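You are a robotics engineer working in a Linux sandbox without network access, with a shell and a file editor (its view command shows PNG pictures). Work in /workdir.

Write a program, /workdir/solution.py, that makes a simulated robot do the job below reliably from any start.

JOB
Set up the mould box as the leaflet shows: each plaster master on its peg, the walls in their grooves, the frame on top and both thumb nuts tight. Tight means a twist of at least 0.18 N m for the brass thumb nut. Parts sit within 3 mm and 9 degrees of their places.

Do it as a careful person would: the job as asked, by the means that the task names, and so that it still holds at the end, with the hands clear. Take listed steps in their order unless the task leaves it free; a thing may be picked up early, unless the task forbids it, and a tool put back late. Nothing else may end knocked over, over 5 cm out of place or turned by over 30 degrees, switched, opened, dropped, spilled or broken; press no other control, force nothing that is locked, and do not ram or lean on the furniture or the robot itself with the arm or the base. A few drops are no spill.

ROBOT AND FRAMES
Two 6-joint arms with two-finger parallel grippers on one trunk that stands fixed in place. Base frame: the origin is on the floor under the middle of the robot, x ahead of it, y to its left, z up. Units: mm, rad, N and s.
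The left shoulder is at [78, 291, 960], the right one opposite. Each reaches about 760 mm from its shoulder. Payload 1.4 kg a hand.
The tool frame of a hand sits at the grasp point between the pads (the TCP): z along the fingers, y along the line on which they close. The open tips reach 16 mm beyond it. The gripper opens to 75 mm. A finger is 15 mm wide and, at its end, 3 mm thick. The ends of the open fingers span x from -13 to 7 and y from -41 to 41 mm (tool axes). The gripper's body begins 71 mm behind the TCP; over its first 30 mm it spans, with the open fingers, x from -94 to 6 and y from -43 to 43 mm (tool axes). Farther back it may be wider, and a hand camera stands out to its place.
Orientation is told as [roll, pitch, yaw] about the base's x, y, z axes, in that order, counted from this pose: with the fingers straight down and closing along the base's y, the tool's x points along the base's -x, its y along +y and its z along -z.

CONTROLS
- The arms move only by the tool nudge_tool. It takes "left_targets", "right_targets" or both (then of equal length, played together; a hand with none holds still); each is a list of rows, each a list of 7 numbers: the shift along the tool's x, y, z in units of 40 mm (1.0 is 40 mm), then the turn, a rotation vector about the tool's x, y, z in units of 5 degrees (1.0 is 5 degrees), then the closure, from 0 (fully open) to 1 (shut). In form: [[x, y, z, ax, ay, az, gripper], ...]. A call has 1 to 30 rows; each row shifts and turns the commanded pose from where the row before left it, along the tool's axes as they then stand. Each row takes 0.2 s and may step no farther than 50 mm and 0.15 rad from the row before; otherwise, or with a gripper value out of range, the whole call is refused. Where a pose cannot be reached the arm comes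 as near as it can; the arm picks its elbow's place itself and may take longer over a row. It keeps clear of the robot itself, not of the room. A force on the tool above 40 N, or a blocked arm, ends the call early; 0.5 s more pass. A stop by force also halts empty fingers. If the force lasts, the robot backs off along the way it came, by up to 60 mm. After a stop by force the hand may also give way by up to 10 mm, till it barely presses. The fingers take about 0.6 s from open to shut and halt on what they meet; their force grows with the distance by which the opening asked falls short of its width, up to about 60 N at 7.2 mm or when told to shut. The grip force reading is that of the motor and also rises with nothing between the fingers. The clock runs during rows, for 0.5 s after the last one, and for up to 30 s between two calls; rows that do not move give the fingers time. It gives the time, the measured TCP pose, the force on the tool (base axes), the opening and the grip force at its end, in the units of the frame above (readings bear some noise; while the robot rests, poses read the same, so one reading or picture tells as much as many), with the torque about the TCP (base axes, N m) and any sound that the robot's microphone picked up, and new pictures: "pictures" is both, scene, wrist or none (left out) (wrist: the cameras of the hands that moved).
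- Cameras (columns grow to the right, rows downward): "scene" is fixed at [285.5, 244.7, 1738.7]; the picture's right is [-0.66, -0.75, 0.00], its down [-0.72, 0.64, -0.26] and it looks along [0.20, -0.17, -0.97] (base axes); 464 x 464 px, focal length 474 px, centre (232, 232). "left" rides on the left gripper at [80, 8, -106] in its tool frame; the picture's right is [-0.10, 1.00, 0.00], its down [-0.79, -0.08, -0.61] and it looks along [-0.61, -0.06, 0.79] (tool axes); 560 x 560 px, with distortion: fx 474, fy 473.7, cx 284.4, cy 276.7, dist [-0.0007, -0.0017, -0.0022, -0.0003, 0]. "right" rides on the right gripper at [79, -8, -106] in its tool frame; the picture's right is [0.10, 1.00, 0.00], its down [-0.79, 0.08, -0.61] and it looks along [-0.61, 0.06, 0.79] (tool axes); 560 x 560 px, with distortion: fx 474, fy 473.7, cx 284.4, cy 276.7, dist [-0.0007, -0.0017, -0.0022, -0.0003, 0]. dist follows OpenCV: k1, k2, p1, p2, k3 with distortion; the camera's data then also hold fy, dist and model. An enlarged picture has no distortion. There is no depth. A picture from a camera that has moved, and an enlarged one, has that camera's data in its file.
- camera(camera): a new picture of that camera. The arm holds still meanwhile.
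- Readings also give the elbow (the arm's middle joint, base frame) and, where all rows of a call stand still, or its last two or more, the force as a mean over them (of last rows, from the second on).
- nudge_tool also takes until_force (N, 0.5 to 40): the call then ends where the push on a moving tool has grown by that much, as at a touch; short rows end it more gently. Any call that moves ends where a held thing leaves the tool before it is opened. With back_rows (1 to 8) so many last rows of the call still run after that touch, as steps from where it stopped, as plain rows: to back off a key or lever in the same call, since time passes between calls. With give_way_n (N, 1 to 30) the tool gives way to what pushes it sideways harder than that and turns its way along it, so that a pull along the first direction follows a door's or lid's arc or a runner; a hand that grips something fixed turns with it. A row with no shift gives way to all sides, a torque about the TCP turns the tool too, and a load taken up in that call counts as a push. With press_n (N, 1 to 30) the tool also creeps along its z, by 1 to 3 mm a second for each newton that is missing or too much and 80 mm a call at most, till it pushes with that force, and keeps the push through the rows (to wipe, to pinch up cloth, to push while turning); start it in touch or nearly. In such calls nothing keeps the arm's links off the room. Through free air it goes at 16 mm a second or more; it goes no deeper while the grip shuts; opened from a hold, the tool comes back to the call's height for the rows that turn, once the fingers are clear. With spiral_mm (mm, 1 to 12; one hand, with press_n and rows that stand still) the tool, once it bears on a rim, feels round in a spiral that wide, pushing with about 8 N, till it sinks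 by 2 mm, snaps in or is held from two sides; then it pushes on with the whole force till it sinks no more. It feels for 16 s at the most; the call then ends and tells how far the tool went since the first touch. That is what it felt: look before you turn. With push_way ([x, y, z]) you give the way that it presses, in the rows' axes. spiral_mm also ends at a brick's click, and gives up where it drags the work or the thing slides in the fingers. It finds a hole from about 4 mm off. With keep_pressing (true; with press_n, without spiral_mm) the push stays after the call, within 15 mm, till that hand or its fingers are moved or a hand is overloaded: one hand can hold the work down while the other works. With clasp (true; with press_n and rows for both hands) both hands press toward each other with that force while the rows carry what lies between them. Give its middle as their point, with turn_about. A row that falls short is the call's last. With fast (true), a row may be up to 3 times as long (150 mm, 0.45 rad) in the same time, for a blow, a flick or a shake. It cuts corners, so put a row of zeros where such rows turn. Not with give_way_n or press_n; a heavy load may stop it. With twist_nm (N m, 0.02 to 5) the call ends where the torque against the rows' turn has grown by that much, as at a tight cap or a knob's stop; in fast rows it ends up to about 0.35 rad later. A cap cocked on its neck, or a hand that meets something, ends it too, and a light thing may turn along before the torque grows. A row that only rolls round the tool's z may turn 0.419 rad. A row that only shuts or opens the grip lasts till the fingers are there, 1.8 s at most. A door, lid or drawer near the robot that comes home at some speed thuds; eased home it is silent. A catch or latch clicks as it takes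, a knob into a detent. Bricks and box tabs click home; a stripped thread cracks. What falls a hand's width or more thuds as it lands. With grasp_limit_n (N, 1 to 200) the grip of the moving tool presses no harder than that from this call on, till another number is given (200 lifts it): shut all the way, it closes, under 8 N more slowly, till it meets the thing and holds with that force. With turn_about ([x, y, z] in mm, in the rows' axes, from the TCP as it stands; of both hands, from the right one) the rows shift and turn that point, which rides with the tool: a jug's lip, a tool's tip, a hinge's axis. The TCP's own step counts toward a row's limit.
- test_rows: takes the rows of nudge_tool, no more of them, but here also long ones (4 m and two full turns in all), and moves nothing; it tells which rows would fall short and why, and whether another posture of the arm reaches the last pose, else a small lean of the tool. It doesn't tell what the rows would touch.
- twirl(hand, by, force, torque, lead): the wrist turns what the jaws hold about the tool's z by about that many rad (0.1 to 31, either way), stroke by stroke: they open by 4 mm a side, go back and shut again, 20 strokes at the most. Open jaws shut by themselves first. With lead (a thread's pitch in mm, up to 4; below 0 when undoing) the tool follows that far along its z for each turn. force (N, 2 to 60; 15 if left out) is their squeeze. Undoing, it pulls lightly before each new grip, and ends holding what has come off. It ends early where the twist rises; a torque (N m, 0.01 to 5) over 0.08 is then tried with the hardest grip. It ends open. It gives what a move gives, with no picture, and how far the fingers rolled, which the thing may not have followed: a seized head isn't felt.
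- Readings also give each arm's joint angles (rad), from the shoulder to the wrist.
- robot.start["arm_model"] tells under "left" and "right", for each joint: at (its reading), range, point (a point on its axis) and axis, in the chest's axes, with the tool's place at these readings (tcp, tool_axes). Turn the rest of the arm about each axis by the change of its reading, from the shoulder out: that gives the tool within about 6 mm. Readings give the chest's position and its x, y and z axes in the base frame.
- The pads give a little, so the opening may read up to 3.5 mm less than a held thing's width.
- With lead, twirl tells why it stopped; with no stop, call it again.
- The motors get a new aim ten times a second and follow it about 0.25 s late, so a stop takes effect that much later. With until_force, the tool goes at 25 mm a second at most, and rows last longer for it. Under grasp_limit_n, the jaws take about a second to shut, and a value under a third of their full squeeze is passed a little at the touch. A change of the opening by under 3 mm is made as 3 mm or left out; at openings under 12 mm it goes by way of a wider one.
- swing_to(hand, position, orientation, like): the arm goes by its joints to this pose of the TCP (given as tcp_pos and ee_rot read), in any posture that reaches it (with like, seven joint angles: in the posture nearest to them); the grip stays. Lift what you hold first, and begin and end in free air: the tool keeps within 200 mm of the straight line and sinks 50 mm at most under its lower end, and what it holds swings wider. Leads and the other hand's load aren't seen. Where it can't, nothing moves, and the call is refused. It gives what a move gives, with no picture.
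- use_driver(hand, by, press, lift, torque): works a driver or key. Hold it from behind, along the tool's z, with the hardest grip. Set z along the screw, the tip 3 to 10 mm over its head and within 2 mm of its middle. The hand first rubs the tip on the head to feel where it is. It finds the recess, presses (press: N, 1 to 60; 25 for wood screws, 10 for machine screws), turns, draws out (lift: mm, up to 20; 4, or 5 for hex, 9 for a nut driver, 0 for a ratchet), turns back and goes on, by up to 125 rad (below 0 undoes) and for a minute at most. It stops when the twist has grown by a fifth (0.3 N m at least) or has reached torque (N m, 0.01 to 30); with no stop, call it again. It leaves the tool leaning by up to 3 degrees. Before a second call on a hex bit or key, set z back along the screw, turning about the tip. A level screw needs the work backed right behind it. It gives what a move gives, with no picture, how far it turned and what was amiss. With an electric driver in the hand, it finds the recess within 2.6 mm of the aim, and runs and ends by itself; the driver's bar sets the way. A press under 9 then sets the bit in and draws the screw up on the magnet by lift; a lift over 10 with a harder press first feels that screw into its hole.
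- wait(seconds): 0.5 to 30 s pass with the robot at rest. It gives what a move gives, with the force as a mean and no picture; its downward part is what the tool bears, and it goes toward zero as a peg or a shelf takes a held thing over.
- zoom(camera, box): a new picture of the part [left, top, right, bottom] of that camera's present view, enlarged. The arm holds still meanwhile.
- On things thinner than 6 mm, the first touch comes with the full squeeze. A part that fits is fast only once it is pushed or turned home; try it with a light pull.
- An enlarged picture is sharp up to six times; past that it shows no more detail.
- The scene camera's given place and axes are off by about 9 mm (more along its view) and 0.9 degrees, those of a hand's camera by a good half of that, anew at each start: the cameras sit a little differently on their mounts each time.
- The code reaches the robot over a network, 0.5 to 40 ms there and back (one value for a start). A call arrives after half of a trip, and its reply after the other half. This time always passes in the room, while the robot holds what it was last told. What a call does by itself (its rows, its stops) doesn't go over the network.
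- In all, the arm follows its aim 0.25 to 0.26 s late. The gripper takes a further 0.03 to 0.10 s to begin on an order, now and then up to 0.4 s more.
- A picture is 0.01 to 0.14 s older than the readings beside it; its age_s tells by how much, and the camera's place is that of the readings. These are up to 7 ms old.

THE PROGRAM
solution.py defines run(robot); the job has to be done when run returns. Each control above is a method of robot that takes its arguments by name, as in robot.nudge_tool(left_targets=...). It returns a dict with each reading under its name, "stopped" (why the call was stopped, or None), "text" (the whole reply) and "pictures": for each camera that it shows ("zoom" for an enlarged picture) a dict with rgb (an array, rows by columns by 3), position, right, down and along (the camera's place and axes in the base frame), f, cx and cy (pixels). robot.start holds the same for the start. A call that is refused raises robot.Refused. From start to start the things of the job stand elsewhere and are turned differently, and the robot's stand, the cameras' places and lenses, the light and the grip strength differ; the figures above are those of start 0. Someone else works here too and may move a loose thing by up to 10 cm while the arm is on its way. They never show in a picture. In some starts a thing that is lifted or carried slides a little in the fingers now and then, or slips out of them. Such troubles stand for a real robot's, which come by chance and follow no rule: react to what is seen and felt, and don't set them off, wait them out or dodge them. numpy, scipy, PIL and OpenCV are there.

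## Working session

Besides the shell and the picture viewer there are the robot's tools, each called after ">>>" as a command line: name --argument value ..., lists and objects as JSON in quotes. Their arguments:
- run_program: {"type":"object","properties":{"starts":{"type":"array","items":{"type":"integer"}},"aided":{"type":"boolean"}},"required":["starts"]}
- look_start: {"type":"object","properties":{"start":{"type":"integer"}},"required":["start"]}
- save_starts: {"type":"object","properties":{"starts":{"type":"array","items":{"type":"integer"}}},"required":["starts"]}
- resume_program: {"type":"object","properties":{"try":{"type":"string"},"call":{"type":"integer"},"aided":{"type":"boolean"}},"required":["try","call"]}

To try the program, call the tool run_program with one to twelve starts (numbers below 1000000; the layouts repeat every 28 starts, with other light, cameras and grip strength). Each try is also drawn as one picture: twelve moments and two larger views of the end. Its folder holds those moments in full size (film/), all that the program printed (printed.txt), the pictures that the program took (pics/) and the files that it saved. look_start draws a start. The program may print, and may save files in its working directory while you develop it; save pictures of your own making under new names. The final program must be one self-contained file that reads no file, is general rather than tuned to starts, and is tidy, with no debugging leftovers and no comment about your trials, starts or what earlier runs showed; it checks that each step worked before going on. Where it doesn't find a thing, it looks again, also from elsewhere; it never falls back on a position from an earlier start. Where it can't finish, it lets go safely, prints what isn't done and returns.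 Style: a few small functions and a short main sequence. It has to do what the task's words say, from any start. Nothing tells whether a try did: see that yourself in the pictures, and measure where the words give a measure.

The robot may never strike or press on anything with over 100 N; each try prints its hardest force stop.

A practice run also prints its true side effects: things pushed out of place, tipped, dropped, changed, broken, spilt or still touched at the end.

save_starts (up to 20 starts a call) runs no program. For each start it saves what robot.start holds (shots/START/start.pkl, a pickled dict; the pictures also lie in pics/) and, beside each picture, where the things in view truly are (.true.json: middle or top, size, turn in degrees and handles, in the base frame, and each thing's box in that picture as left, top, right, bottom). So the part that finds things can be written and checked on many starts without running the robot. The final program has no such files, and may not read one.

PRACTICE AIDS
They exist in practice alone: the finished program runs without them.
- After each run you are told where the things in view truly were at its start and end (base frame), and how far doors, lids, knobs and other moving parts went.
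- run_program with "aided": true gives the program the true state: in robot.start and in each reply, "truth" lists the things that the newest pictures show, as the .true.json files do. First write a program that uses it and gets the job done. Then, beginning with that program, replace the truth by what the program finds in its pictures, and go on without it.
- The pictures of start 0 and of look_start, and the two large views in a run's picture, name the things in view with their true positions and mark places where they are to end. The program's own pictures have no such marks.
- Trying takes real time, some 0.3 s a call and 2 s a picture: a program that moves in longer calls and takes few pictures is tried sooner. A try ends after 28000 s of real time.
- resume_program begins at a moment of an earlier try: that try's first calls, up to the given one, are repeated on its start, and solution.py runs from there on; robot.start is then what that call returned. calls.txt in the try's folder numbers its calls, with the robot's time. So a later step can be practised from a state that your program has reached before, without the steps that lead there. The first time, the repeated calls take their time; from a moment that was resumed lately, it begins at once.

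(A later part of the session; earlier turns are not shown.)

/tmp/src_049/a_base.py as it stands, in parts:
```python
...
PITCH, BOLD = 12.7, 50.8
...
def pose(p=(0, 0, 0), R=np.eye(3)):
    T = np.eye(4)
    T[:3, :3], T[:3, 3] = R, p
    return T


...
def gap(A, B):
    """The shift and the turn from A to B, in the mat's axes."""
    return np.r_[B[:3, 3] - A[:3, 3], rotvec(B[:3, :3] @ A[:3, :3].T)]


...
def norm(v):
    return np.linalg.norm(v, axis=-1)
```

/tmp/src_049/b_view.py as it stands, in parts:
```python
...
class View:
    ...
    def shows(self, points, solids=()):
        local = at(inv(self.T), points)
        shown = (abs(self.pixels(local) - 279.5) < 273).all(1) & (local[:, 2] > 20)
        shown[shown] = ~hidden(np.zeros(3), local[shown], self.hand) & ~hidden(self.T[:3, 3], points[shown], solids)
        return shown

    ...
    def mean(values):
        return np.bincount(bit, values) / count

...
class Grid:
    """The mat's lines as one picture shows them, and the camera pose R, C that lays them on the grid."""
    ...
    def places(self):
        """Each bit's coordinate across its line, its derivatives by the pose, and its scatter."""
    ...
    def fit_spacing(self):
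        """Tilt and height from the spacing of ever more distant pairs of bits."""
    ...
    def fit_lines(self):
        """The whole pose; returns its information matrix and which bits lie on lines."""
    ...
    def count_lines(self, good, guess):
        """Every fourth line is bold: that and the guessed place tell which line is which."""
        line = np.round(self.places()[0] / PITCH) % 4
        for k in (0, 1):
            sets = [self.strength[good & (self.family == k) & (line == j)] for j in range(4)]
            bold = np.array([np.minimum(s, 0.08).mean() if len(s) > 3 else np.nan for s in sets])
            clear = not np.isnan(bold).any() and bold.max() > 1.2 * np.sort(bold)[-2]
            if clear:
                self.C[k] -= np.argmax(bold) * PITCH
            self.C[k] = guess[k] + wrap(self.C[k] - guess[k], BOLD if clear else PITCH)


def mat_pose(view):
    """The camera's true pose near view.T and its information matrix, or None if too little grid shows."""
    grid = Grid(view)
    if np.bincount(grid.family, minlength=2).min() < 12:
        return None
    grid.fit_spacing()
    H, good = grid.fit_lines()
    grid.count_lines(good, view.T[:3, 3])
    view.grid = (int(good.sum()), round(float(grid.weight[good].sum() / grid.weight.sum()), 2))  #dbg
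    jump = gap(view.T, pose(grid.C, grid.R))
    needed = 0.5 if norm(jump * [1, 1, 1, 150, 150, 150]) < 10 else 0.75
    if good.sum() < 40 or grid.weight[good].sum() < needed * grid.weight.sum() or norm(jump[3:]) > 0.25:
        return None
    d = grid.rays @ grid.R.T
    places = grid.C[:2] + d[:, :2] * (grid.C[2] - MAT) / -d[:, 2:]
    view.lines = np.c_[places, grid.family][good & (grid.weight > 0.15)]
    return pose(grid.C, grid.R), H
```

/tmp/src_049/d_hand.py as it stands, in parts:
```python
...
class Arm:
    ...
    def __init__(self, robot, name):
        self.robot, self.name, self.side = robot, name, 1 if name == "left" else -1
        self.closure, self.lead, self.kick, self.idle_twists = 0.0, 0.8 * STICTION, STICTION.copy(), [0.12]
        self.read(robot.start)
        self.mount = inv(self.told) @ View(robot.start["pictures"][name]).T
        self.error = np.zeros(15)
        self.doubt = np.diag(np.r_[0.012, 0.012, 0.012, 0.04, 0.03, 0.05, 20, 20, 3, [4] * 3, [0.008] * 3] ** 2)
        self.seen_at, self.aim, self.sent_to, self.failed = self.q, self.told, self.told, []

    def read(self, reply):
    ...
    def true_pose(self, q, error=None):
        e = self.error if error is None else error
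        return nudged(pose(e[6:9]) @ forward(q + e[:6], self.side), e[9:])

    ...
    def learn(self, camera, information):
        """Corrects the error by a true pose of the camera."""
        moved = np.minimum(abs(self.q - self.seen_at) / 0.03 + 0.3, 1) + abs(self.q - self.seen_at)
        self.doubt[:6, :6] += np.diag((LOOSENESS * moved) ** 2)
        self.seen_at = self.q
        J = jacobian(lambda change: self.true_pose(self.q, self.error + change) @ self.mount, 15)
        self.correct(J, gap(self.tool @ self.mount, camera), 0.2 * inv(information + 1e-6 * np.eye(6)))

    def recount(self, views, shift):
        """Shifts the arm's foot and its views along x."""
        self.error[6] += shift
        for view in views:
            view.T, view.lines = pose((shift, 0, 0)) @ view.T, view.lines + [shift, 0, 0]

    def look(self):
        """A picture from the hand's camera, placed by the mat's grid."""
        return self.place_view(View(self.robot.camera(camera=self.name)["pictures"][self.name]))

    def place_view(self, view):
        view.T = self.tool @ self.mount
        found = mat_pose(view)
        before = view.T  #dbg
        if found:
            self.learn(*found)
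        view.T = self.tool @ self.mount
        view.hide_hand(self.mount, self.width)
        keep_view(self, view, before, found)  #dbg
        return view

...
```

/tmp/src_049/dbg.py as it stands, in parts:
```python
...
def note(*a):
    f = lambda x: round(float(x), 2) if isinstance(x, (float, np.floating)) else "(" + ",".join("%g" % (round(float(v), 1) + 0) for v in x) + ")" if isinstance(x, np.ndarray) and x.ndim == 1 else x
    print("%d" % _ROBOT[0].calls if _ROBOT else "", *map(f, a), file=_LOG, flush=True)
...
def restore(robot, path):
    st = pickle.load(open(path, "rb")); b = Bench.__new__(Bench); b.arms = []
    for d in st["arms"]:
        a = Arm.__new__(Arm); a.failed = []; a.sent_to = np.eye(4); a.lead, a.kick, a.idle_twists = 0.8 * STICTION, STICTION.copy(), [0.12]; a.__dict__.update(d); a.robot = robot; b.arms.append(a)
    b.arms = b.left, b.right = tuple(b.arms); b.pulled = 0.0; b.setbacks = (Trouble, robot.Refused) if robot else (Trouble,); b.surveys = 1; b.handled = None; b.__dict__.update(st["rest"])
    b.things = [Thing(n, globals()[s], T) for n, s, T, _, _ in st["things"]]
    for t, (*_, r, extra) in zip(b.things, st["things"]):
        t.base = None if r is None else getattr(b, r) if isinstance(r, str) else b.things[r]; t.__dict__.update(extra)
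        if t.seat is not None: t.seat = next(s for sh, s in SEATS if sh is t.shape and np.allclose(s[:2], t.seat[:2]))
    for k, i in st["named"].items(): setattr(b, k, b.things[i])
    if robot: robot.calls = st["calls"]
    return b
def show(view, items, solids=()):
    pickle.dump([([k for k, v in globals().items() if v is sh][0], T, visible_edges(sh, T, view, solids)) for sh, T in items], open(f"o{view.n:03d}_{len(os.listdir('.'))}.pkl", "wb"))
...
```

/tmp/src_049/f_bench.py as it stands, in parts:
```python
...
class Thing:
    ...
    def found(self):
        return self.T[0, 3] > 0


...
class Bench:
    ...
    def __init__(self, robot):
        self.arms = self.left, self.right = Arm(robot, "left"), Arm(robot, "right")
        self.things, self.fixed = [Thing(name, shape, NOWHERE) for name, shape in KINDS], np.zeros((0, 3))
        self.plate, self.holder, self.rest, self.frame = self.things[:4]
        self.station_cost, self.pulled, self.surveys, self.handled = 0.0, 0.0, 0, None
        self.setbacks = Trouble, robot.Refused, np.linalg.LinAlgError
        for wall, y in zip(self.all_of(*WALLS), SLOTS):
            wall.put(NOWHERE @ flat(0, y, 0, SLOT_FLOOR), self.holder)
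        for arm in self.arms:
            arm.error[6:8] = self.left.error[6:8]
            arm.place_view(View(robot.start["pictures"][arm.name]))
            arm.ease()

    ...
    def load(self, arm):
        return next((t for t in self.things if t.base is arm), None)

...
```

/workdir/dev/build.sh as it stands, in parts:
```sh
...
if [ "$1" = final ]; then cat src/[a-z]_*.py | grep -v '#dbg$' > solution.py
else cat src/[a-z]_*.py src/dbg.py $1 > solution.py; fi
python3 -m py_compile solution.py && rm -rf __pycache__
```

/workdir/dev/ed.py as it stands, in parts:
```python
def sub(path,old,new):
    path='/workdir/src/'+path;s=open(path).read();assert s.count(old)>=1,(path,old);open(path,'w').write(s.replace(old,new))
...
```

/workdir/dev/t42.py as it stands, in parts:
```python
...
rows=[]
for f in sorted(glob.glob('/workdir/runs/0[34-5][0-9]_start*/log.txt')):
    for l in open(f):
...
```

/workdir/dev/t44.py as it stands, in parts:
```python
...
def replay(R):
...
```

```bash
cd /workdir && cat /tmp/bash_jobs.1000/39d68b2c7554/stderr; cat > dev/t45.py <<'E'
import pickle,numpy as np
np.set_printoptions(precision=1,suppress=True,linewidth=220)
D=pickle.load(open('/tmp/replay.pkl','rb'))
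D=[d for d in D if not (d['R']=='050_start125' and d['n']>41) and not (d['R']=='046_start82' and d['n']>36)]
F=[d for d in D if d['found']]
print(len(D),len(F))
chi=np.array([d['chic'] for d in F]); print('chi',np.percentile(chi,[50,90,99,99.5,99.9,100]))
print('sig',np.percentile([d['sig'][:3] for d in F],[10,50,90,99],axis=0))
print('--- count changed')
for d in F:
    if np.abs(d['jn']-d['jc'])[:2].max()>1:
        r=[round(float(b.max()/np.sort(b)[-2]),2) for b in d['bolds']]
        print(d['R'],d['n'],d['jn'][:3],d['jc'][:3],np.degrees(d['jc'][3:]),'chi',round(d['chin']),round(d['chic']),'sig',d['sig'][:3],r,d['good'],round(d['share'],2),round(d['h']))
print('--- large chi')
for d in sorted(F,key=lambda d:-d['chic'])[:60]:
    print(d['R'],d['n'],d['jc'][:3],np.degrees(d['jc'][3:]),'chi',round(d['chin']),round(d['chic']),'sig',d['sig'][:3],d['good'],round(d['share'],2),round(d['h']))
E
python3 dev/t45.py
```

```text
real	13m17.067s
user	22m59.855s
sys	1m54.019s
4574 4523
chi [    2.4    11.     70.3   112.    599.3 34067.4]
sig [[0.8 0.5 1. ]
 [1.5 1.1 1.8]
 [2.6 2.2 2.4]
 [3.6 3.1 3.7]]
--- count changed
048_start108 52 [-1.6  4.8 -1.1] [-1.6 -7.9 -1.1] [ 1.1 -0.4  0. ] chi 63 82 sig [1.5 1.9 1.3] [1.65, 1.47] 470 0.97 346
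050_start109 49 [ 5.5  0.8 -6.8] [-7.2  0.8 -6.8] [-0.4 -1.6  0.2] chi 34 58 sig [2.8 0.9 2.6] [1.53, 1.34] 269 0.79 360
050_start109 109 [-3.6  2.1  3.3] [9.1 2.1 3.3] [ 1.   0.3 -0.2] chi 11 53 sig [2.4 2.2 2.1] [1.85, 1.7] 309 0.76 354
050_start109 171 [ 4.7 -4.8 -4.3] [-8.   7.9 -4.3] [ 0.3  0.1 -0.2] chi 526 1769 sig [2.  2.6 5.2] [1.42, 1.4] 837 0.93 179
050_start121 20 [ 2.  -5.6  3.1] [2.  7.1 3.1] [ 0.8 -0.2  0.2] chi 34 17 sig [2.7 2.6 2. ] [1.48, 1.72] 500 0.86 178
050_start125 41 [ 0.9  0.6 -0.8] [-24.5   0.6  -0.8] [ 0.  -0.1  0.2] chi 16 34067 sig [1.7 1.  2.5] [1.2, 2.05] 267 0.98 19
046_start83 122 [-1.2 -2.3  6.3] [11.5 -2.3  6.3] [ 0.4  1.4 -0. ] chi 115 383 sig [3.  1.9 1.8] [1.74, 1.73] 223 0.78 357
046_start84 96 [-6.3  1.   3.4] [6.4 1.  3.4] [ 0.7  0.6 -0.1] chi 15 44 sig [1.7 2.  2.2] [1.93, 1.72] 350 0.85 359
046_start81 126 [  1.7   2.6 -16.5] [-11.    2.6 -16.5] [-0.7 -2.5  0.2] chi 164 237 sig [2.2 0.9 2.4] [1.25, 1.66] 247 0.88 356
046_start81 127 [-6.  -4.6  4.7] [ 6.7 -4.6  4.7] [ 1.   1.  -0.2] chi 46 109 sig [1.7 1.8 1.5] [1.68, 1.49] 354 0.86 354
046_start81 146 [-5.3  1.1  2.7] [7.4 1.1 2.7] [-0.3  1.8 -0.1] chi 55 148 sig [1.8 1.7 2. ] [1.73, 2.05] 227 0.78 358
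046_start81 147 [ 6.   5.2 -2.6] [-6.7 -7.5 -2.6] [ 0.2 -1.3  0.1] chi 114 300 sig [1.3 1.4 1.5] [1.75, 1.64] 303 0.91 372
046_start81 155 [-5.   0.5  2.7] [7.7 0.5 2.7] [0.4 0.9 0.1] chi 16 65 sig [2.5 2.  2.2] [1.72, 1.63] 279 0.84 353
046_start81 156 [ 5.9  4.3 -1.5] [-6.8  4.3 -1.5] [-0.2 -1.1 -0.3] chi 36 133 sig [1.8 1.5 1.6] [1.77, 1.65] 421 0.87 373
046_start81 182 [ 2.3  5.9 19.5] [ 15.  -19.5  19.5] [ 0.1 -0.7  0.2] chi 187 603 sig [2.2 1.5 2.3] [1.79, 1.76] 293 0.78 358
043_start55 123 [-4.7  3.2  3.5] [8.  3.2 3.5] [-0.4  0.9 -0.1] chi 29 87 sig [2.9 2.1 1.9] [1.68, 1.65] 232 0.63 358
--- large chi
050_start125 41 [-24.5   0.6  -0.8] [ 0.  -0.1  0.2] chi 16 34067 sig [1.7 1.  2.5] 267 0.98 19
050_start109 171 [-8.   7.9 -4.3] [ 0.3  0.1 -0.2] chi 526 1769 sig [2.  2.6 5.2] 837 0.93 179
046_start81 178 [-6.1  6.3 -4.9] [ 0.4  0.3 -0.2] chi 767 767 sig [1.9 2.4 4.9] 582 0.95 165
050_start109 173 [ 0.8 -1.1 -6.7] [ 1.   0.7 -0. ] chi 739 739 sig [1.  1.3 2.2] 751 0.94 134
046_start81 182 [ 15.  -19.5  19.5] [ 0.1 -0.7  0.2] chi 187 603 sig [2.2 1.5 2.3] 293 0.78 358
046_start81 181 [-2.7  2.4 -0.5] [-0.1 -0.1 -0. ] chi 596 596 sig [0.9 1.1 2.7] 690 0.93 162
046_start83 122 [11.5 -2.3  6.3] [ 0.4  1.4 -0. ] chi 115 383 sig [3.  1.9 1.8] 223 0.78 357
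046_start83 123 [-6.3 -5.9 -6.2] [ 0.3 -1.2  0. ] chi 334 334 sig [1.5 1.6 1.7] 364 0.8 369
050_start111 86 [-1.1  1.5  8.2] [-1.3 -3.7  0.1] chi 334 334 sig [1.4 1.5 2.3] 458 0.84 311
050_start109 172 [ 4.9 -5.2  6.9] [-0.7 -0.6  0.1] chi 325 325 sig [1.2 1.7 2.7] 767 0.93 134
046_start81 147 [-6.7 -7.5 -2.6] [ 0.2 -1.3  0.1] chi 114 300 sig [1.3 1.4 1.5] 303 0.91 372
050_start109 174 [-2.7  2.8 -6.3] [ 0.9  0.9 -0.1] chi 252 252 sig [0.9 1.1 2.7] 890 0.94 165
046_start81 126 [-11.    2.6 -16.5] [-0.7 -2.5  0.2] chi 164 237 sig [2.2 0.9 2.4] 247 0.88 356
048_start107 139 [ 5.  -2.1 -3. ] [ 0.6  1.7 -0.2] chi 218 218 sig [1.  1.3 1.7] 212 0.72 212
050_start109 110 [-5.4 -6.  -3.4] [ 0.1 -1.1  0.1] chi 201 201 sig [1.4 1.4 1.5] 408 0.82 367
048_start107 138 [-3.1  1.3  2.7] [-0.5 -1.4  0. ] chi 174 174 sig [0.7 1.  1.5] 177 0.66 183
043_start55 113 [ 6.2 -4.9  5.4] [0.7 0.4 0.2] chi 160 160 sig [3.  1.9 1.8] 174 0.65 347
046_start84 97 [-5.9 -4.2 -3.1] [ 0.1 -1.1  0. ] chi 160 160 sig [1.5 1.5 1.6] 323 0.78 375
046_start81 146 [7.4 1.1 2.7] [-0.3  1.8 -0.1] chi 55 148 sig [1.8 1.7 2. ] 227 0.78 358
046_start81 156 [-6.8  4.3 -1.5] [-0.2 -1.1 -0.3] chi 36 133 sig [1.8 1.5 1.6] 421 0.87 373
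043_start55 124 [-5.7  3.4 -2.5] [-0.1 -1.   0.2] chi 116 116 sig [1.8 1.5 1.6] 486 0.91 371
043_start55 118 [-0.8 -0.5  5.3] [-0.7 -2.1 -0.1] chi 116 116 sig [1.6 1.5 2.3] 557 0.9 302
050_start109 50 [ 5.9 -5.8  2.9] [ 1.3  0.9 -0.1] chi 112 112 sig [1.5 1.9 1.2] 415 0.85 358
048_start97 110 [ 3.2 -0.3 -1.5] [0.1 1.  0. ] chi 112 112 sig [0.8 1.2 1.6] 92 0.6 177
046_start83 262 [-3.8 -1.1 -3. ] [-0.1 -1.3 -0.1] chi 112 112 sig [1.8 1.7 1.1] 261 0.71 351
046_start81 127 [ 6.7 -4.6  4.7] [ 1.   1.  -0.2] chi 46 109 sig [1.7 1.8 1.5] 354 0.86 354
046_start83 153 [-2.1  0.6  0.4] [-0.3 -0.5 -0.1] chi 105 105 sig [1.  1.5 2.2] 614 0.92 311
046_start83 283 [-1.5  0.6  1.7] [-0.4 -0.9 -0. ] chi 103 103 sig [1.4 1.5 2.2] 623 0.92 308
048_start97 71 [ 0.8 -1.9 -2.2] [-1.2 -0.1 -0. ] chi 101 101 sig [2.8 2.6 3.7] 553 0.82 212
043_start55 114 [-2.4 -1.7 -4.2] [-0.2 -0.7 -0.2] chi 100 100 sig [1.3 1.6 1.6] 315 0.79 361
046_start81 125 [ 4.4 -1.9  9.3] [0.6 1.2 0.2] chi 99 99 sig [1.9 1.5 1.9] 118 0.78 338
046_start83 101 [0.4 0.1 8.5] [-1.2 -3.3 -0.1] chi 94 94 sig [1.6 1.5 2.3] 558 0.89 313
050_start109 157 [ 0.4  3.2 -3. ] [ 1.2 -0.5 -0.1] chi 94 94 sig [1.8 1.9 1.8] 664 0.84 233
050_start109 131 [ 0.9  4.6 -0.2] [ 0.9 -0.8  0.1] chi 93 93 sig [3.3 2.5 1.9] 720 0.81 217
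048_start106 152 [ 3.2 -2.  -3.5] [ 0.4  1.1 -0.2] chi 91 91 sig [1.2 1.5 2.5] 206 0.8 181
043_start55 123 [8.  3.2 3.5] [-0.4  0.9 -0.1] chi 29 87 sig [2.9 2.1 1.9] 232 0.63 358
048_start97 105 [-1.4  5.7  4.7] [-1.6 -1.2  0. ] chi 84 84 sig [2.7 3.  3.6] 759 0.86 183
048_start108 52 [-1.6 -7.9 -1.1] [ 1.1 -0.4  0. ] chi 63 82 sig [1.5 1.9 1.3] 470 0.97 346
048_start106 151 [-3.1  1.9  2.8] [-0.3 -0.9  0.2] chi 81 81 sig [1.1 1.4 2.5] 257 0.87 236
046_start83 258 [ -4.6  -1.6 -14.8] [-0.8  4.9  0.1] chi 80 80 sig [1.8 2.  2.1] 730 0.98 321
048_start97 35 [1.6 2.3 3.2] [ 1.  -1.2 -0.1] chi 78 78 sig [2.7 3.9 2.5] 277 0.82 175
046_start83 257 [ 3.4 -0.7 13.4] [-1.5 -4.6  0.1] chi 77 77 sig [1.2 1.5 2.2] 486 0.89 308
046_start81 198 [-1.5  6.1 -1.9] [-1.1 -0.6  0.4] chi 76 76 sig [2.7 0.8 2.6] 233 0.81 341
048_start102 65 [0.3 0.9 4.2] [ 1.  -0.4 -0.1] chi 74 74 sig [2.4 1.8 1.8] 1044 0.95 173
048_start97 155 [-0.1  2.6  1.2] [-0.5 -0.1 -0. ] chi 72 72 sig [1.8 0.8 1.7] 317 0.8 187
046_start81 201 [ 4.5  3.8 -0.3] [ 0.6  0.2 -0.1] chi 71 71 sig [2.5 2.9 4.3] 606 0.96 211
046_start81 183 [ 2.6 -3.7  5. ] [-0.4  0.1 -0.1] chi 68 68 sig [1.8 1.4 1.6] 489 0.96 371
046_start81 180 [ 2.  -2.5  4.8] [-0.5 -0.5 -0.1] chi 68 68 sig [0.9 1.3 1.9] 612 0.92 131
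046_start83 231 [0.5 1.  5.4] [-0.8 -2.1  0.2] chi 67 67 sig [1.6 1.5 2.3] 647 0.91 307
050_start128 171 [-2.4  1.7  0.8] [-0.1 -0.4  0.2] chi 67 67 sig [1.  1.5 2.4] 238 0.84 243
048_start108 51 [-1.5  4.2 -7.2] [-0.5 -0.6  0. ] chi 67 67 sig [2.  1.  2.5] 515 0.89 352
046_start81 155 [7.7 0.5 2.7] [0.4 0.9 0.1] chi 16 65 sig [2.5 2.  2.2] 279 0.84 353
046_start83 179 [0.4 0.2 5.1] [-0.8 -2.   0.1] chi 61 61 sig [0.8 1.5 2.2] 636 0.91 310
048_start99 160 [ 1.5 -1.6 -1. ] [ 0.3  0.5 -0.2] chi 60 60 sig [0.4 0.6 0.8] 160 0.69 192
050_start109 49 [-7.2  0.8 -6.8] [-0.4 -1.6  0.2] chi 34 58 sig [2.8 0.9 2.6] 269 0.79 360
046_start81 179 [-0.5  2.7 -3.8] [0.3 0.4 0.1] chi 58 58 sig [1.  1.4 2.4] 560 0.94 145
046_start81 119 [-0.6  2.2 -0.5] [-1.3 -1.2 -0.1] chi 57 57 sig [1.9 1.9 1.3] 480 0.85 353
048_start102 44 [ 2.5 -0.6 -1.1] [-0.1  0.7  0. ] chi 55 55 sig [1.3 1.5 1.5] 304 0.83 142
050_start121 89 [ 1.1  1.4 -0.1] [0.  0.2 0.2] chi 55 55 sig [0.7 0.8 0.9] 655 0.9 172
046_start83 127 [-1.2  0.3  1.7] [-0.2 -0.9  0. ] chi 54 54 sig [1.5 1.5 2.2] 599 0.93 310
```

```bash
cd /workdir && cat > dev/t46.py <<'E'
exec(open('/workdir/dev/lib.py').read())
D=pickle.load(open('/tmp/replay.pkl','rb'))
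D=[d for d in D if d['found'] and not (d['R']=='050_start125' and d['n']>41) and not (d['R']=='046_start82' and d['n']>36)]
rows=[]
for d in D:
    for k in (0,1):
        b=d['bolds'][k]
        if np.isnan(b).any(): continue
        changed=abs(d['jn'][k]-d['jc'][k])>1
        rows.append((b.max()/np.sort(b)[-2], b.argmax()!=0 and (not changed or d['R']=='050_start125'), d['h']))
rows=np.array(rows)
for lo,hi in zip((1,1.05,1.1,1.15,1.2,1.25,1.3,1.35,1.4,1.5),(1.05,1.1,1.15,1.2,1.25,1.3,1.35,1.4,1.5,9)):
    s=(rows[:,0]>=lo)&(rows[:,0]<hi); print(lo,hi,s.sum(),int(rows[s,1].sum()), np.round(rows[s&(rows[:,1]>0),2])[:12])
print('heights',np.percentile(rows[:,2],[0,0.5,2,10,50]))
# first views
from multiprocessing import Pool
def first(R):
    out=[]
    for n in (0,1):
        v=load(R,n); g=Grid(v); g.fit_spacing(); H,good=g.fit_lines(); line=np.round(g.places()[0]/PITCH)%4
        for k in (0,1):
            b=np.array([np.minimum(s,.08).mean() if len(s)>3 else np.nan for s in [g.strength[good&(g.family==k)&(line==j)] for j in range(4)]])
            out.append(b.max()/np.sort(b)[-2])
    return out
Rs=[r for r in sorted(glob.glob('/workdir/runs/04[3-8]_*')+glob.glob('/workdir/runs/050_*')) if os.path.exists(r+'/v001.pkl') and os.path.exists(r+'/v060.pkl')]
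cv2.setNumThreads(1)
with Pool(2) as p: r=np.array(p.map(first,Rs))
print(len(r),np.sort(r.ravel())[:20],np.isnan(r).sum())
E
time OMP_NUM_THREADS=1 OPENBLAS_NUM_THREADS=1 python3 dev/t46.py
```

```text
1 1.05 74 33 [119. 118. 186. 131. 150. 116. 138. 135. 118. 105.  84. 141.]
1.05 1.1 49 3 [126. 123. 133.]
1.1 1.15 69 1 [133.]
1.15 1.2 110 0 []
1.2 1.25 147 1 [19.]
1.25 1.3 242 0 []
1.3 1.35 462 0 []
1.35 1.4 602 0 []
1.4 1.5 1906 0 []
1.5 9 5384 0 []
heights [ 18.9   58.94  94.66 132.63 179.83]
63 [1.51 1.52 1.53 1.53 1.54 1.55 1.55 1.55 1.55 1.55 1.56 1.56 1.56 1.56 1.57 1.57 1.57 1.57 1.58 1.58] 0
real	0m11.170s
user	0m18.337s
sys	0m1.651s
```

```bash
cd /workdir && grep -H "TROUBLE" runs/050_*/log.txt | sed 's/runs\///; s/\/log.txt//' ; for s in 109; do grep -nE "TROUBLE|GRASP|SEATED|STOP|TEXT" runs/050_start$s/log.txt | cut -c1-200 | head -70; done
```

```text
050_start109:114 TROUBLE Trouble('the double step has moved')
050_start109:119 TROUBLE Trouble('the double step has moved')
050_start109:400 TROUBLE Lost('the left hand lost its load or met something')
050_start111:295 TROUBLE Lost('the floor square is not where it was')
050_start122:396 TROUBLE Lost('the thumb nut is not where it was')
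050_start124:130 TROUBLE Lost('the wall block is not where it was')
050_start125:173 TROUBLE Lost('the column is not where it was')
050_start125:319 TROUBLE Lost('the plate is not where it was')
050_start125:551 TROUBLE Lost('the column rolled away')
050_start126:198 TROUBLE Lost('the column is not where it was')
58:62 GRASP plate left cost 16.1 at (502.4,189) lean 0.0 to (400,80)
80:84 GRASP wall block left cost 2.26 at (450.2,325.6) lean 0.0 to (434.4,103)
120:110 SEATED wall block
126:111 GRASP double step left cost 3.17 at (368.9,206.6) lean 0.0 to (401.1,60.8)
130:114 TROUBLE Trouble('the double step has moved')
134:116 GRASP double step left cost 7.5 at (379.9,195) lean 0.72 to (408,292)
138:119 TROUBLE Trouble('the double step has moved')
206:194 GRASP double step left cost 8.31 at (328.1,222.6) lean 0.45 to (360,340)
234:216 GRASP double step left cost 3.09 at (357.2,339.6) lean 0.0 to (402,123)
272:240 SEATED double step
278:241 GRASP column left cost 3.74 at (636.9,141.4) lean 0.62 to (536,196)
307:264 GRASP column left cost 1.27 at (532.3,196) lean 0.0 to (369.2,132.5)
348:291 SEATED column
354:292 GRASP floor square left cost 7.62 at (684.6,185.7) lean 0.8 to (536,260)
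383:314 GRASP floor square left cost 3.11 at (533.5,260.8) lean 0.0 to (380.6,183.2)
426:342 SEATED floor square
432:343 GRASP long wall left cost 2.99 at (512.5,441.7) lean 0.0 to (430.4,146.8)
475:370 SEATED long wall
483:371 GRASP short wall left cost 0.16 at (436.6,477.6) lean 0.0 to (427.3,482.1)
500:386 GRASP long wall left cost 0.79 at (492.5,455.9) lean 0.0 to (353.3,159.3)
515:399 TEXT nudge_tool ['stopped in row 6 (left hand): the held thing left the tool; the commanded pose is now the measured one']
516:399 STOP
517:400 TROUBLE Lost('the left hand lost its load or met something')
598:490 GRASP long wall left cost 3.29 at (493.7,452.2) lean 0.0 to (353.2,159.4)
640:517 SEATED long wall
650:518 GRASP short wall left cost 4.82 at (418.1,487.5) lean 0.0 to (401.3,211.2)
690:542 SEATED short wall
715:554 GRASP short wall left cost 0.15 at (379.9,507.4) lean 0.0 to (497.1,450.8)
731:569 GRASP short wall left cost 4.82 at (431.2,480) lean 0.0 to (382.3,94.8)
774:595 SEATED short wall
802:610 GRASP frame right cost 12.22 at (547.2,-92.2) lean 0.3 to (391.8,153.2)
848:642 SEATED frame
854:643 GRASP thumb nut left cost 4.87 at (442.2,-70.1) lean 0.0 to (404.8,233.2)
906:682 SEATED thumb nut
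912:683 GRASP thumb nut right cost 0.65 at (437.1,-146.9) lean 0.0 to (378.7,73.2)
958:716 SEATED thumb nut
```

```bash
cd /workdir && cat > dev/t47.py <<'E'
exec(open('/workdir/dev/lib.py').read())
Rs=[r for r in sorted(glob.glob('/workdir/runs/04[3-8]_*')+glob.glob('/workdir/runs/050_*')) if os.path.exists(r+'/v001.pkl') and os.path.exists(r+'/v060.pkl') and glob.glob(r+'/ck_*')]
rows=[]
for R in Rs:
    cks=sorted(glob.glob(R+'/ck_*.pkl'),key=lambda f:int(f.split('_')[-1][:-4]))
    if int(cks[0].split('_')[-1][:-4])>90: continue
    b=restore(None,cks[0]); worst=(0,0,0)
    for n in range(20,len(glob.glob(R+'/v*.pkl'))):
        d=pickle.load(open(f'{R}/v{n:03d}.pkl','rb')); arm=getattr(b,d['name'])
        g=gap(d['tool']@d['mount'],arm.true_pose(d['q'])@arm.mount); t=gap(d['tool'],arm.true_pose(d['q']))
        worst=max(worst,(round(norm(t[:2]),1),round(norm(g[:2]),1),n))
    rows.append((worst,R.split('/')[-1]))
for r in sorted(rows)[::-1][:16]: print(r)
print(len(rows),np.median([r[0][0] for r in rows]))
E
python3 dev/t47.py
```

```text
((np.float64(234.2), np.float64(227.3), 156), '050_start125')
((np.float64(114.1), np.float64(114.5), 41), '046_start82')
((np.float64(51.8), np.float64(51.3), 20), '047_start93')
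((np.float64(32.1), np.float64(33.9), 199), '046_start84')
((np.float64(16.4), np.float64(11.9), 174), '050_start109')
((np.float64(15.4), np.float64(11.5), 179), '046_start81')
((np.float64(13.7), np.float64(14.0), 149), '046_start80')
((np.float64(12.3), np.float64(12.3), 247), '046_start78')
((np.float64(12.0), np.float64(11.1), 46), '047_start86')
((np.float64(10.6), np.float64(7.2), 97), '047_start89')
((np.float64(10.5), np.float64(7.3), 139), '046_start76')
((np.float64(10.1), np.float64(8.5), 22), '050_start121')
((np.float64(9.7), np.float64(7.4), 106), '050_start122')
((np.float64(9.6), np.float64(10.7), 133), '047_start96')
((np.float64(9.5), np.float64(6.8), 117), '043_start53')
((np.float64(9.3), np.float64(7.9), 90), '047_start87')
58 8.05
```

```bash
cd /workdir && grep -n "mat_pose\|\.lines" src/*.py | cut -c1-150; cat > /tmp/ed1.py <<'E'
exec(open('/workdir/dev/ed.py').read())
sub('src/b_view.py','bold.max() > 1.2 * np.sort(bold)[-2]','bold.max() > 1.35 * np.sort(bold)[-2]')
sub('src/b_view.py','''    """The camera's true pose near view.T and its information matrix, or None if too little grid shows."""''',
 '''    """The camera's true pose near view.T, its information matrix and the lines seen, or None if too few show."""''')
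sub('src/b_view.py','''    view.lines = np.c_[places, grid.family][good & (grid.weight > 0.15)]
    return pose(grid.C, grid.R), H
''','''    return pose(grid.C, grid.R), H, np.c_[places, grid.family][good & (grid.weight > 0.15)]
''')
sub('src/d_hand.py','''        self.error = np.zeros(15)
''','''        self.error, self.surveyed = np.zeros(15), None
''')
sub('src/d_hand.py','''        """Shifts the arm's foot and its views along x."""
        self.error[6] += shift
''','''        """Shifts the arm's foot and the views of its survey along x."""
        self.error[6] += shift
        self.surveyed = self.error.copy()
''')
sub('src/d_hand.py','''    def look(self):
''','''    def credible(self, camera):
        """Whether the camera may be at a pose; far from where the surveyed error has it, lines were miscounted."""
        return self.surveyed is None or norm(gap(self.true_pose(self.q, self.surveyed) @ self.mount, camera)[:2]) < 20

    def look(self):
''')
sub('src/d_hand.py','''        if found:
            self.learn(*found)
''','''        if found and not self.credible(found[0]): note(" INCREDIBLE", gap(view.T, found[0])[:3])  #dbg
        if found and self.credible(found[0]):
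            camera, information, view.lines = found
            self.learn(camera, information)
''')
sub('src/f_bench.py','Trouble, robot.Refused, np.linalg.LinAlgError','Trouble, robot.Refused, ValueError')
sub('src/dbg.py','a.failed = [];','a.failed = []; a.surveyed = d["error"].copy();')
E
python3 /tmp/ed1.py; diff -r /tmp/src_049 src; python3 -c "import numpy as np; print(np.linalg.LinAlgError.__mro__)"; cat dev/build.sh; cat dev/e15.py; cat dev/t41.py
```

```text
src/b_view.py:16:        self.hand, self.lines = [], np.zeros((0, 3))
src/b_view.py:163:def mat_pose(view):
src/b_view.py:178:    view.lines = np.c_[places, grid.family][good & (grid.weight > 0.15)]
src/d_hand.py:126:            view.T, view.lines = pose((shift, 0, 0)) @ view.T, view.lines + [shift, 0, 0]
src/d_hand.py:134:        found = mat_pose(view)
src/e_find.py:65:    lines = np.concatenate([view.lines for view in views])
src/f_bench.py:141:        if not len(view.lines):
src/h_zz_fallen.py:115:        mat = sample(grey, view.project(view.lines * [1, 1, 0] + UP * MAT)) if len(view.lines) else 255
(<class 'numpy.linalg.LinAlgError'>, <class 'ValueError'>, <class 'Exception'>, <class 'BaseException'>, <class 'object'>)
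#!/bin/bash
# build.sh [experiment file] : dev build with logging;  build.sh final : the clean program
cd /workdir
if [ "$1" = final ]; then cat src/[a-z]_*.py | grep -v '#dbg$' > solution.py
else cat src/[a-z]_*.py src/dbg.py $1 > solution.py; fi
python3 -m py_compile solution.py && rm -rf __pycache__
MOST_TROUBLES, MOST_REPEATS = 5, 3
# smoke test of the perception and the planners on a saved survey
exec(open('/workdir/dev/lib.py').read())
R=glob.glob('runs/047_start90*')[0]
cks=sorted(glob.glob(R+'/ck_*.pkl'),key=lambda f:int(f.split('_')[-1][:-4]))
b=restore(None,cks[0]);old=[t.T for t in b.things]
views=[load(R,n) for n in range(2,20)]
for v in views:
    v.hide_hand(v.d['mount'],v.width);mat_pose(v)
for t in b.things:
    if t.base is None: t.put(NOWHERE)
b.find(views)
print(max(norm(gap(a,t.T)[:3]) for a,t in zip(old,b.things)), miscount(views[:9],views[9:]))
print(true_mount(views[:9],views[0].d['mount'])[:3,3],views[0].d['mount'][:3,3])
p,w=station_plan(b);print(p.cost,w,holder_plan(b,-60)[0].cost)
for t in b.small(): print(t.name,direct_plan(b,t,b.plate.T@b.seat_for(t)).cost,relay_plan(b,t,b.plate.T@b.seat_for(t)).cost,len(list(pinches(b,t))))
print(likely_spots(b,b.small()[0],views,b.anywhere()),b.small()[0].T[:3,3])
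FITS=[];print(likely_pose(b,b.frame,views)[:3,3],b.frame.T[:3,3])
b=restore(None,cks[-1]);print([widest_stroke(b,a,b.all_of(NUT)[0]) for a in b.arms])Traceback (most recent call last):
  File "/tmp/ed1.py", line 2, in <module>
    sub('src/b_view.py','bold.max() > 1.2 * np.sort(bold)[-2]','bold.max() > 1.35 * np.sort(bold)[-2]')
    ~~~^^^^^^^^^^^^^^^^^^^^^^^^^^^^^^^^^^^^^^^^^^^^^^^^^^^^^^^^^^^^^^^^^^^^^^^^^^^^^^^^^^^^^^^^^^^^^^^^
  File "<string>", line 2, in sub
FileNotFoundError: [Errno 2] No such file or directory: '/workdir/src/src/b_view.py'
```

```bash
cd /workdir && sed -i "s#sub('src/#sub('#" /tmp/ed1.py && python3 /tmp/ed1.py; diff -r /tmp/src_049 src
cat > dev/t48.py <<'E'
exec(open('/workdir/dev/lib.py').read())
def keep_view(*a): pass
def note(*a): print('   ',*a)
R='/workdir/runs/050_start125'
b=restore(None,R+'/ck_62.pkl'); first=b.left.error.copy()
b=restore(None,R+'/ck_142.pkl'); arm=b.left; arm.surveyed=first
for n in range(39,56):
    v=load(R,n); arm.q=v.d['q']; arm.width=v.width; before=arm.tool; arm.place_view(v)
    print(n,len(v.lines),gap(before,arm.tool)[:3],gap(arm.true_pose(arm.q,first),arm.tool)[:3])
E
python3 dev/t48.py
```

```text
diff -r /tmp/src_049/b_view.py src/b_view.py
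157c157
<             clear = not np.isnan(bold).any() and bold.max() > 1.2 * np.sort(bold)[-2]
---
>             clear = not np.isnan(bold).any() and bold.max() > 1.35 * np.sort(bold)[-2]
164c164
<     """The camera's true pose near view.T and its information matrix, or None if too little grid shows."""
---
>     """The camera's true pose near view.T, its information matrix and the lines seen, or None if too few show."""
178,179c178
<     view.lines = np.c_[places, grid.family][good & (grid.weight > 0.15)]
<     return pose(grid.C, grid.R), H
---
>     return pose(grid.C, grid.R), H, np.c_[places, grid.family][good & (grid.weight > 0.15)]
diff -r /tmp/src_049/d_hand.py src/d_hand.py
49c49
<         self.error = np.zeros(15)
---
>         self.error, self.surveyed = np.zeros(15), None
123c123
<         """Shifts the arm's foot and its views along x."""
---
>         """Shifts the arm's foot and the views of its survey along x."""
124a125
>         self.surveyed = self.error.copy()
127a129,132
>     def credible(self, camera):
>         """Whether the camera may be at a pose; far from where the surveyed error has it, lines were miscounted."""
>         return self.surveyed is None or norm(gap(self.true_pose(self.q, self.surveyed) @ self.mount, camera)[:2]) < 20
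> 
136,137c141,144
<         if found:
<             self.learn(*found)
---
>         if found and not self.credible(found[0]): note(" INCREDIBLE", gap(view.T, found[0])[:3])  #dbg
>         if found and self.credible(found[0]):
>             camera, information, view.lines = found
>             self.learn(camera, information)
diff -r /tmp/src_049/dbg.py src/dbg.py
45c45
<         a = Arm.__new__(Arm); a.failed = []; a.sent_to = np.eye(4); a.lead, a.kick, a.idle_twists = 0.8 * STICTION, STICTION.copy(), [0.12]; a.__dict__.update(d); a.robot = robot; b.arms.append(a)
---
>         a = Arm.__new__(Arm); a.failed = []; a.surveyed = d["error"].copy(); a.sent_to = np.eye(4); a.lead, a.kick, a.idle_twists = 0.8 * STICTION, STICTION.copy(), [0.12]; a.__dict__.update(d); a.robot = robot; b.arms.append(a)
diff -r /tmp/src_049/f_bench.py src/f_bench.py
84c84
<         self.setbacks = Trouble, robot.Refused, np.linalg.LinAlgError
---
>         self.setbacks = Trouble, robot.Refused, ValueError
39 285 [-0.68 -0.26 -1.58] [ 0.44  1.87 -4.79]
40 285 [-0.11 -0.37  0.19] [ 0.54  1.38 -4.62]
41 267 [ 1.11  0.97 -0.59] [ 1.66  2.36 -5.2 ]
42 296 [-0.7   0.6  -0.51] [ 0.95  2.96 -5.64]
43 229 [ 0.93 -1.56  4.07] [ 2.77  0.53 -2.32]
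44 293 [-0.01  0.86 -0.02] [ 2.44  1.44 -2.19]
45 910 [ 2.29 -1.86 -1.35] [ 2.44  1.82 -0.26]
46 571 [ 0.46 -0.09 -0.36] [ 2.21  1.99 -0.69]
47 734 [-1.03 -0.82  1.28] [0.2  1.16 0.17]
48 784 [0.39 0.15 0.12] [0.88 0.98 0.37]
49 843 [-0.67  0.83 -0.99] [-0.41  1.16 -0.66]
50 396 [-0.27 -0.36 -0.3 ] [-1.02  0.66 -1.3 ]
51 262 [ 1.09  0.8  -0.96] [-0.3   0.25 -2.56]
52 658 [-1.07 -0.93  1.31] [-0.77 -1.21 -0.85]
53 756 [-0.07  0.28 -0.06] [-0.75 -0.88 -0.76]
54 774 [-0.58  0.59  0.81] [-0.38 -0.21  0.16]
55 1283 [ 1.36  0.22 -0.73] [ 0.48 -0.35  0.16]
```

```bash
cd /workdir && dev/build.sh final && python3 dev/check.py; wc -l solution.py; grep -c "dbg\|note(" solution.py; diff bak/final_049.py solution.py | grep -c '^[<>]'; cp solution.py bak/final_051.py; rm -rf /tmp/src_051; cp -r src /tmp/src_051; df -h /workdir | tail -1
```

```text
long line_bits 29
long fit 29
unused globals ['run']
unread attrs set()
2391 lines; >120: 0 >130: 0 >140: 0
2390 solution.py
0
23
/dev/vda        252G   22G   60G  27% /
```

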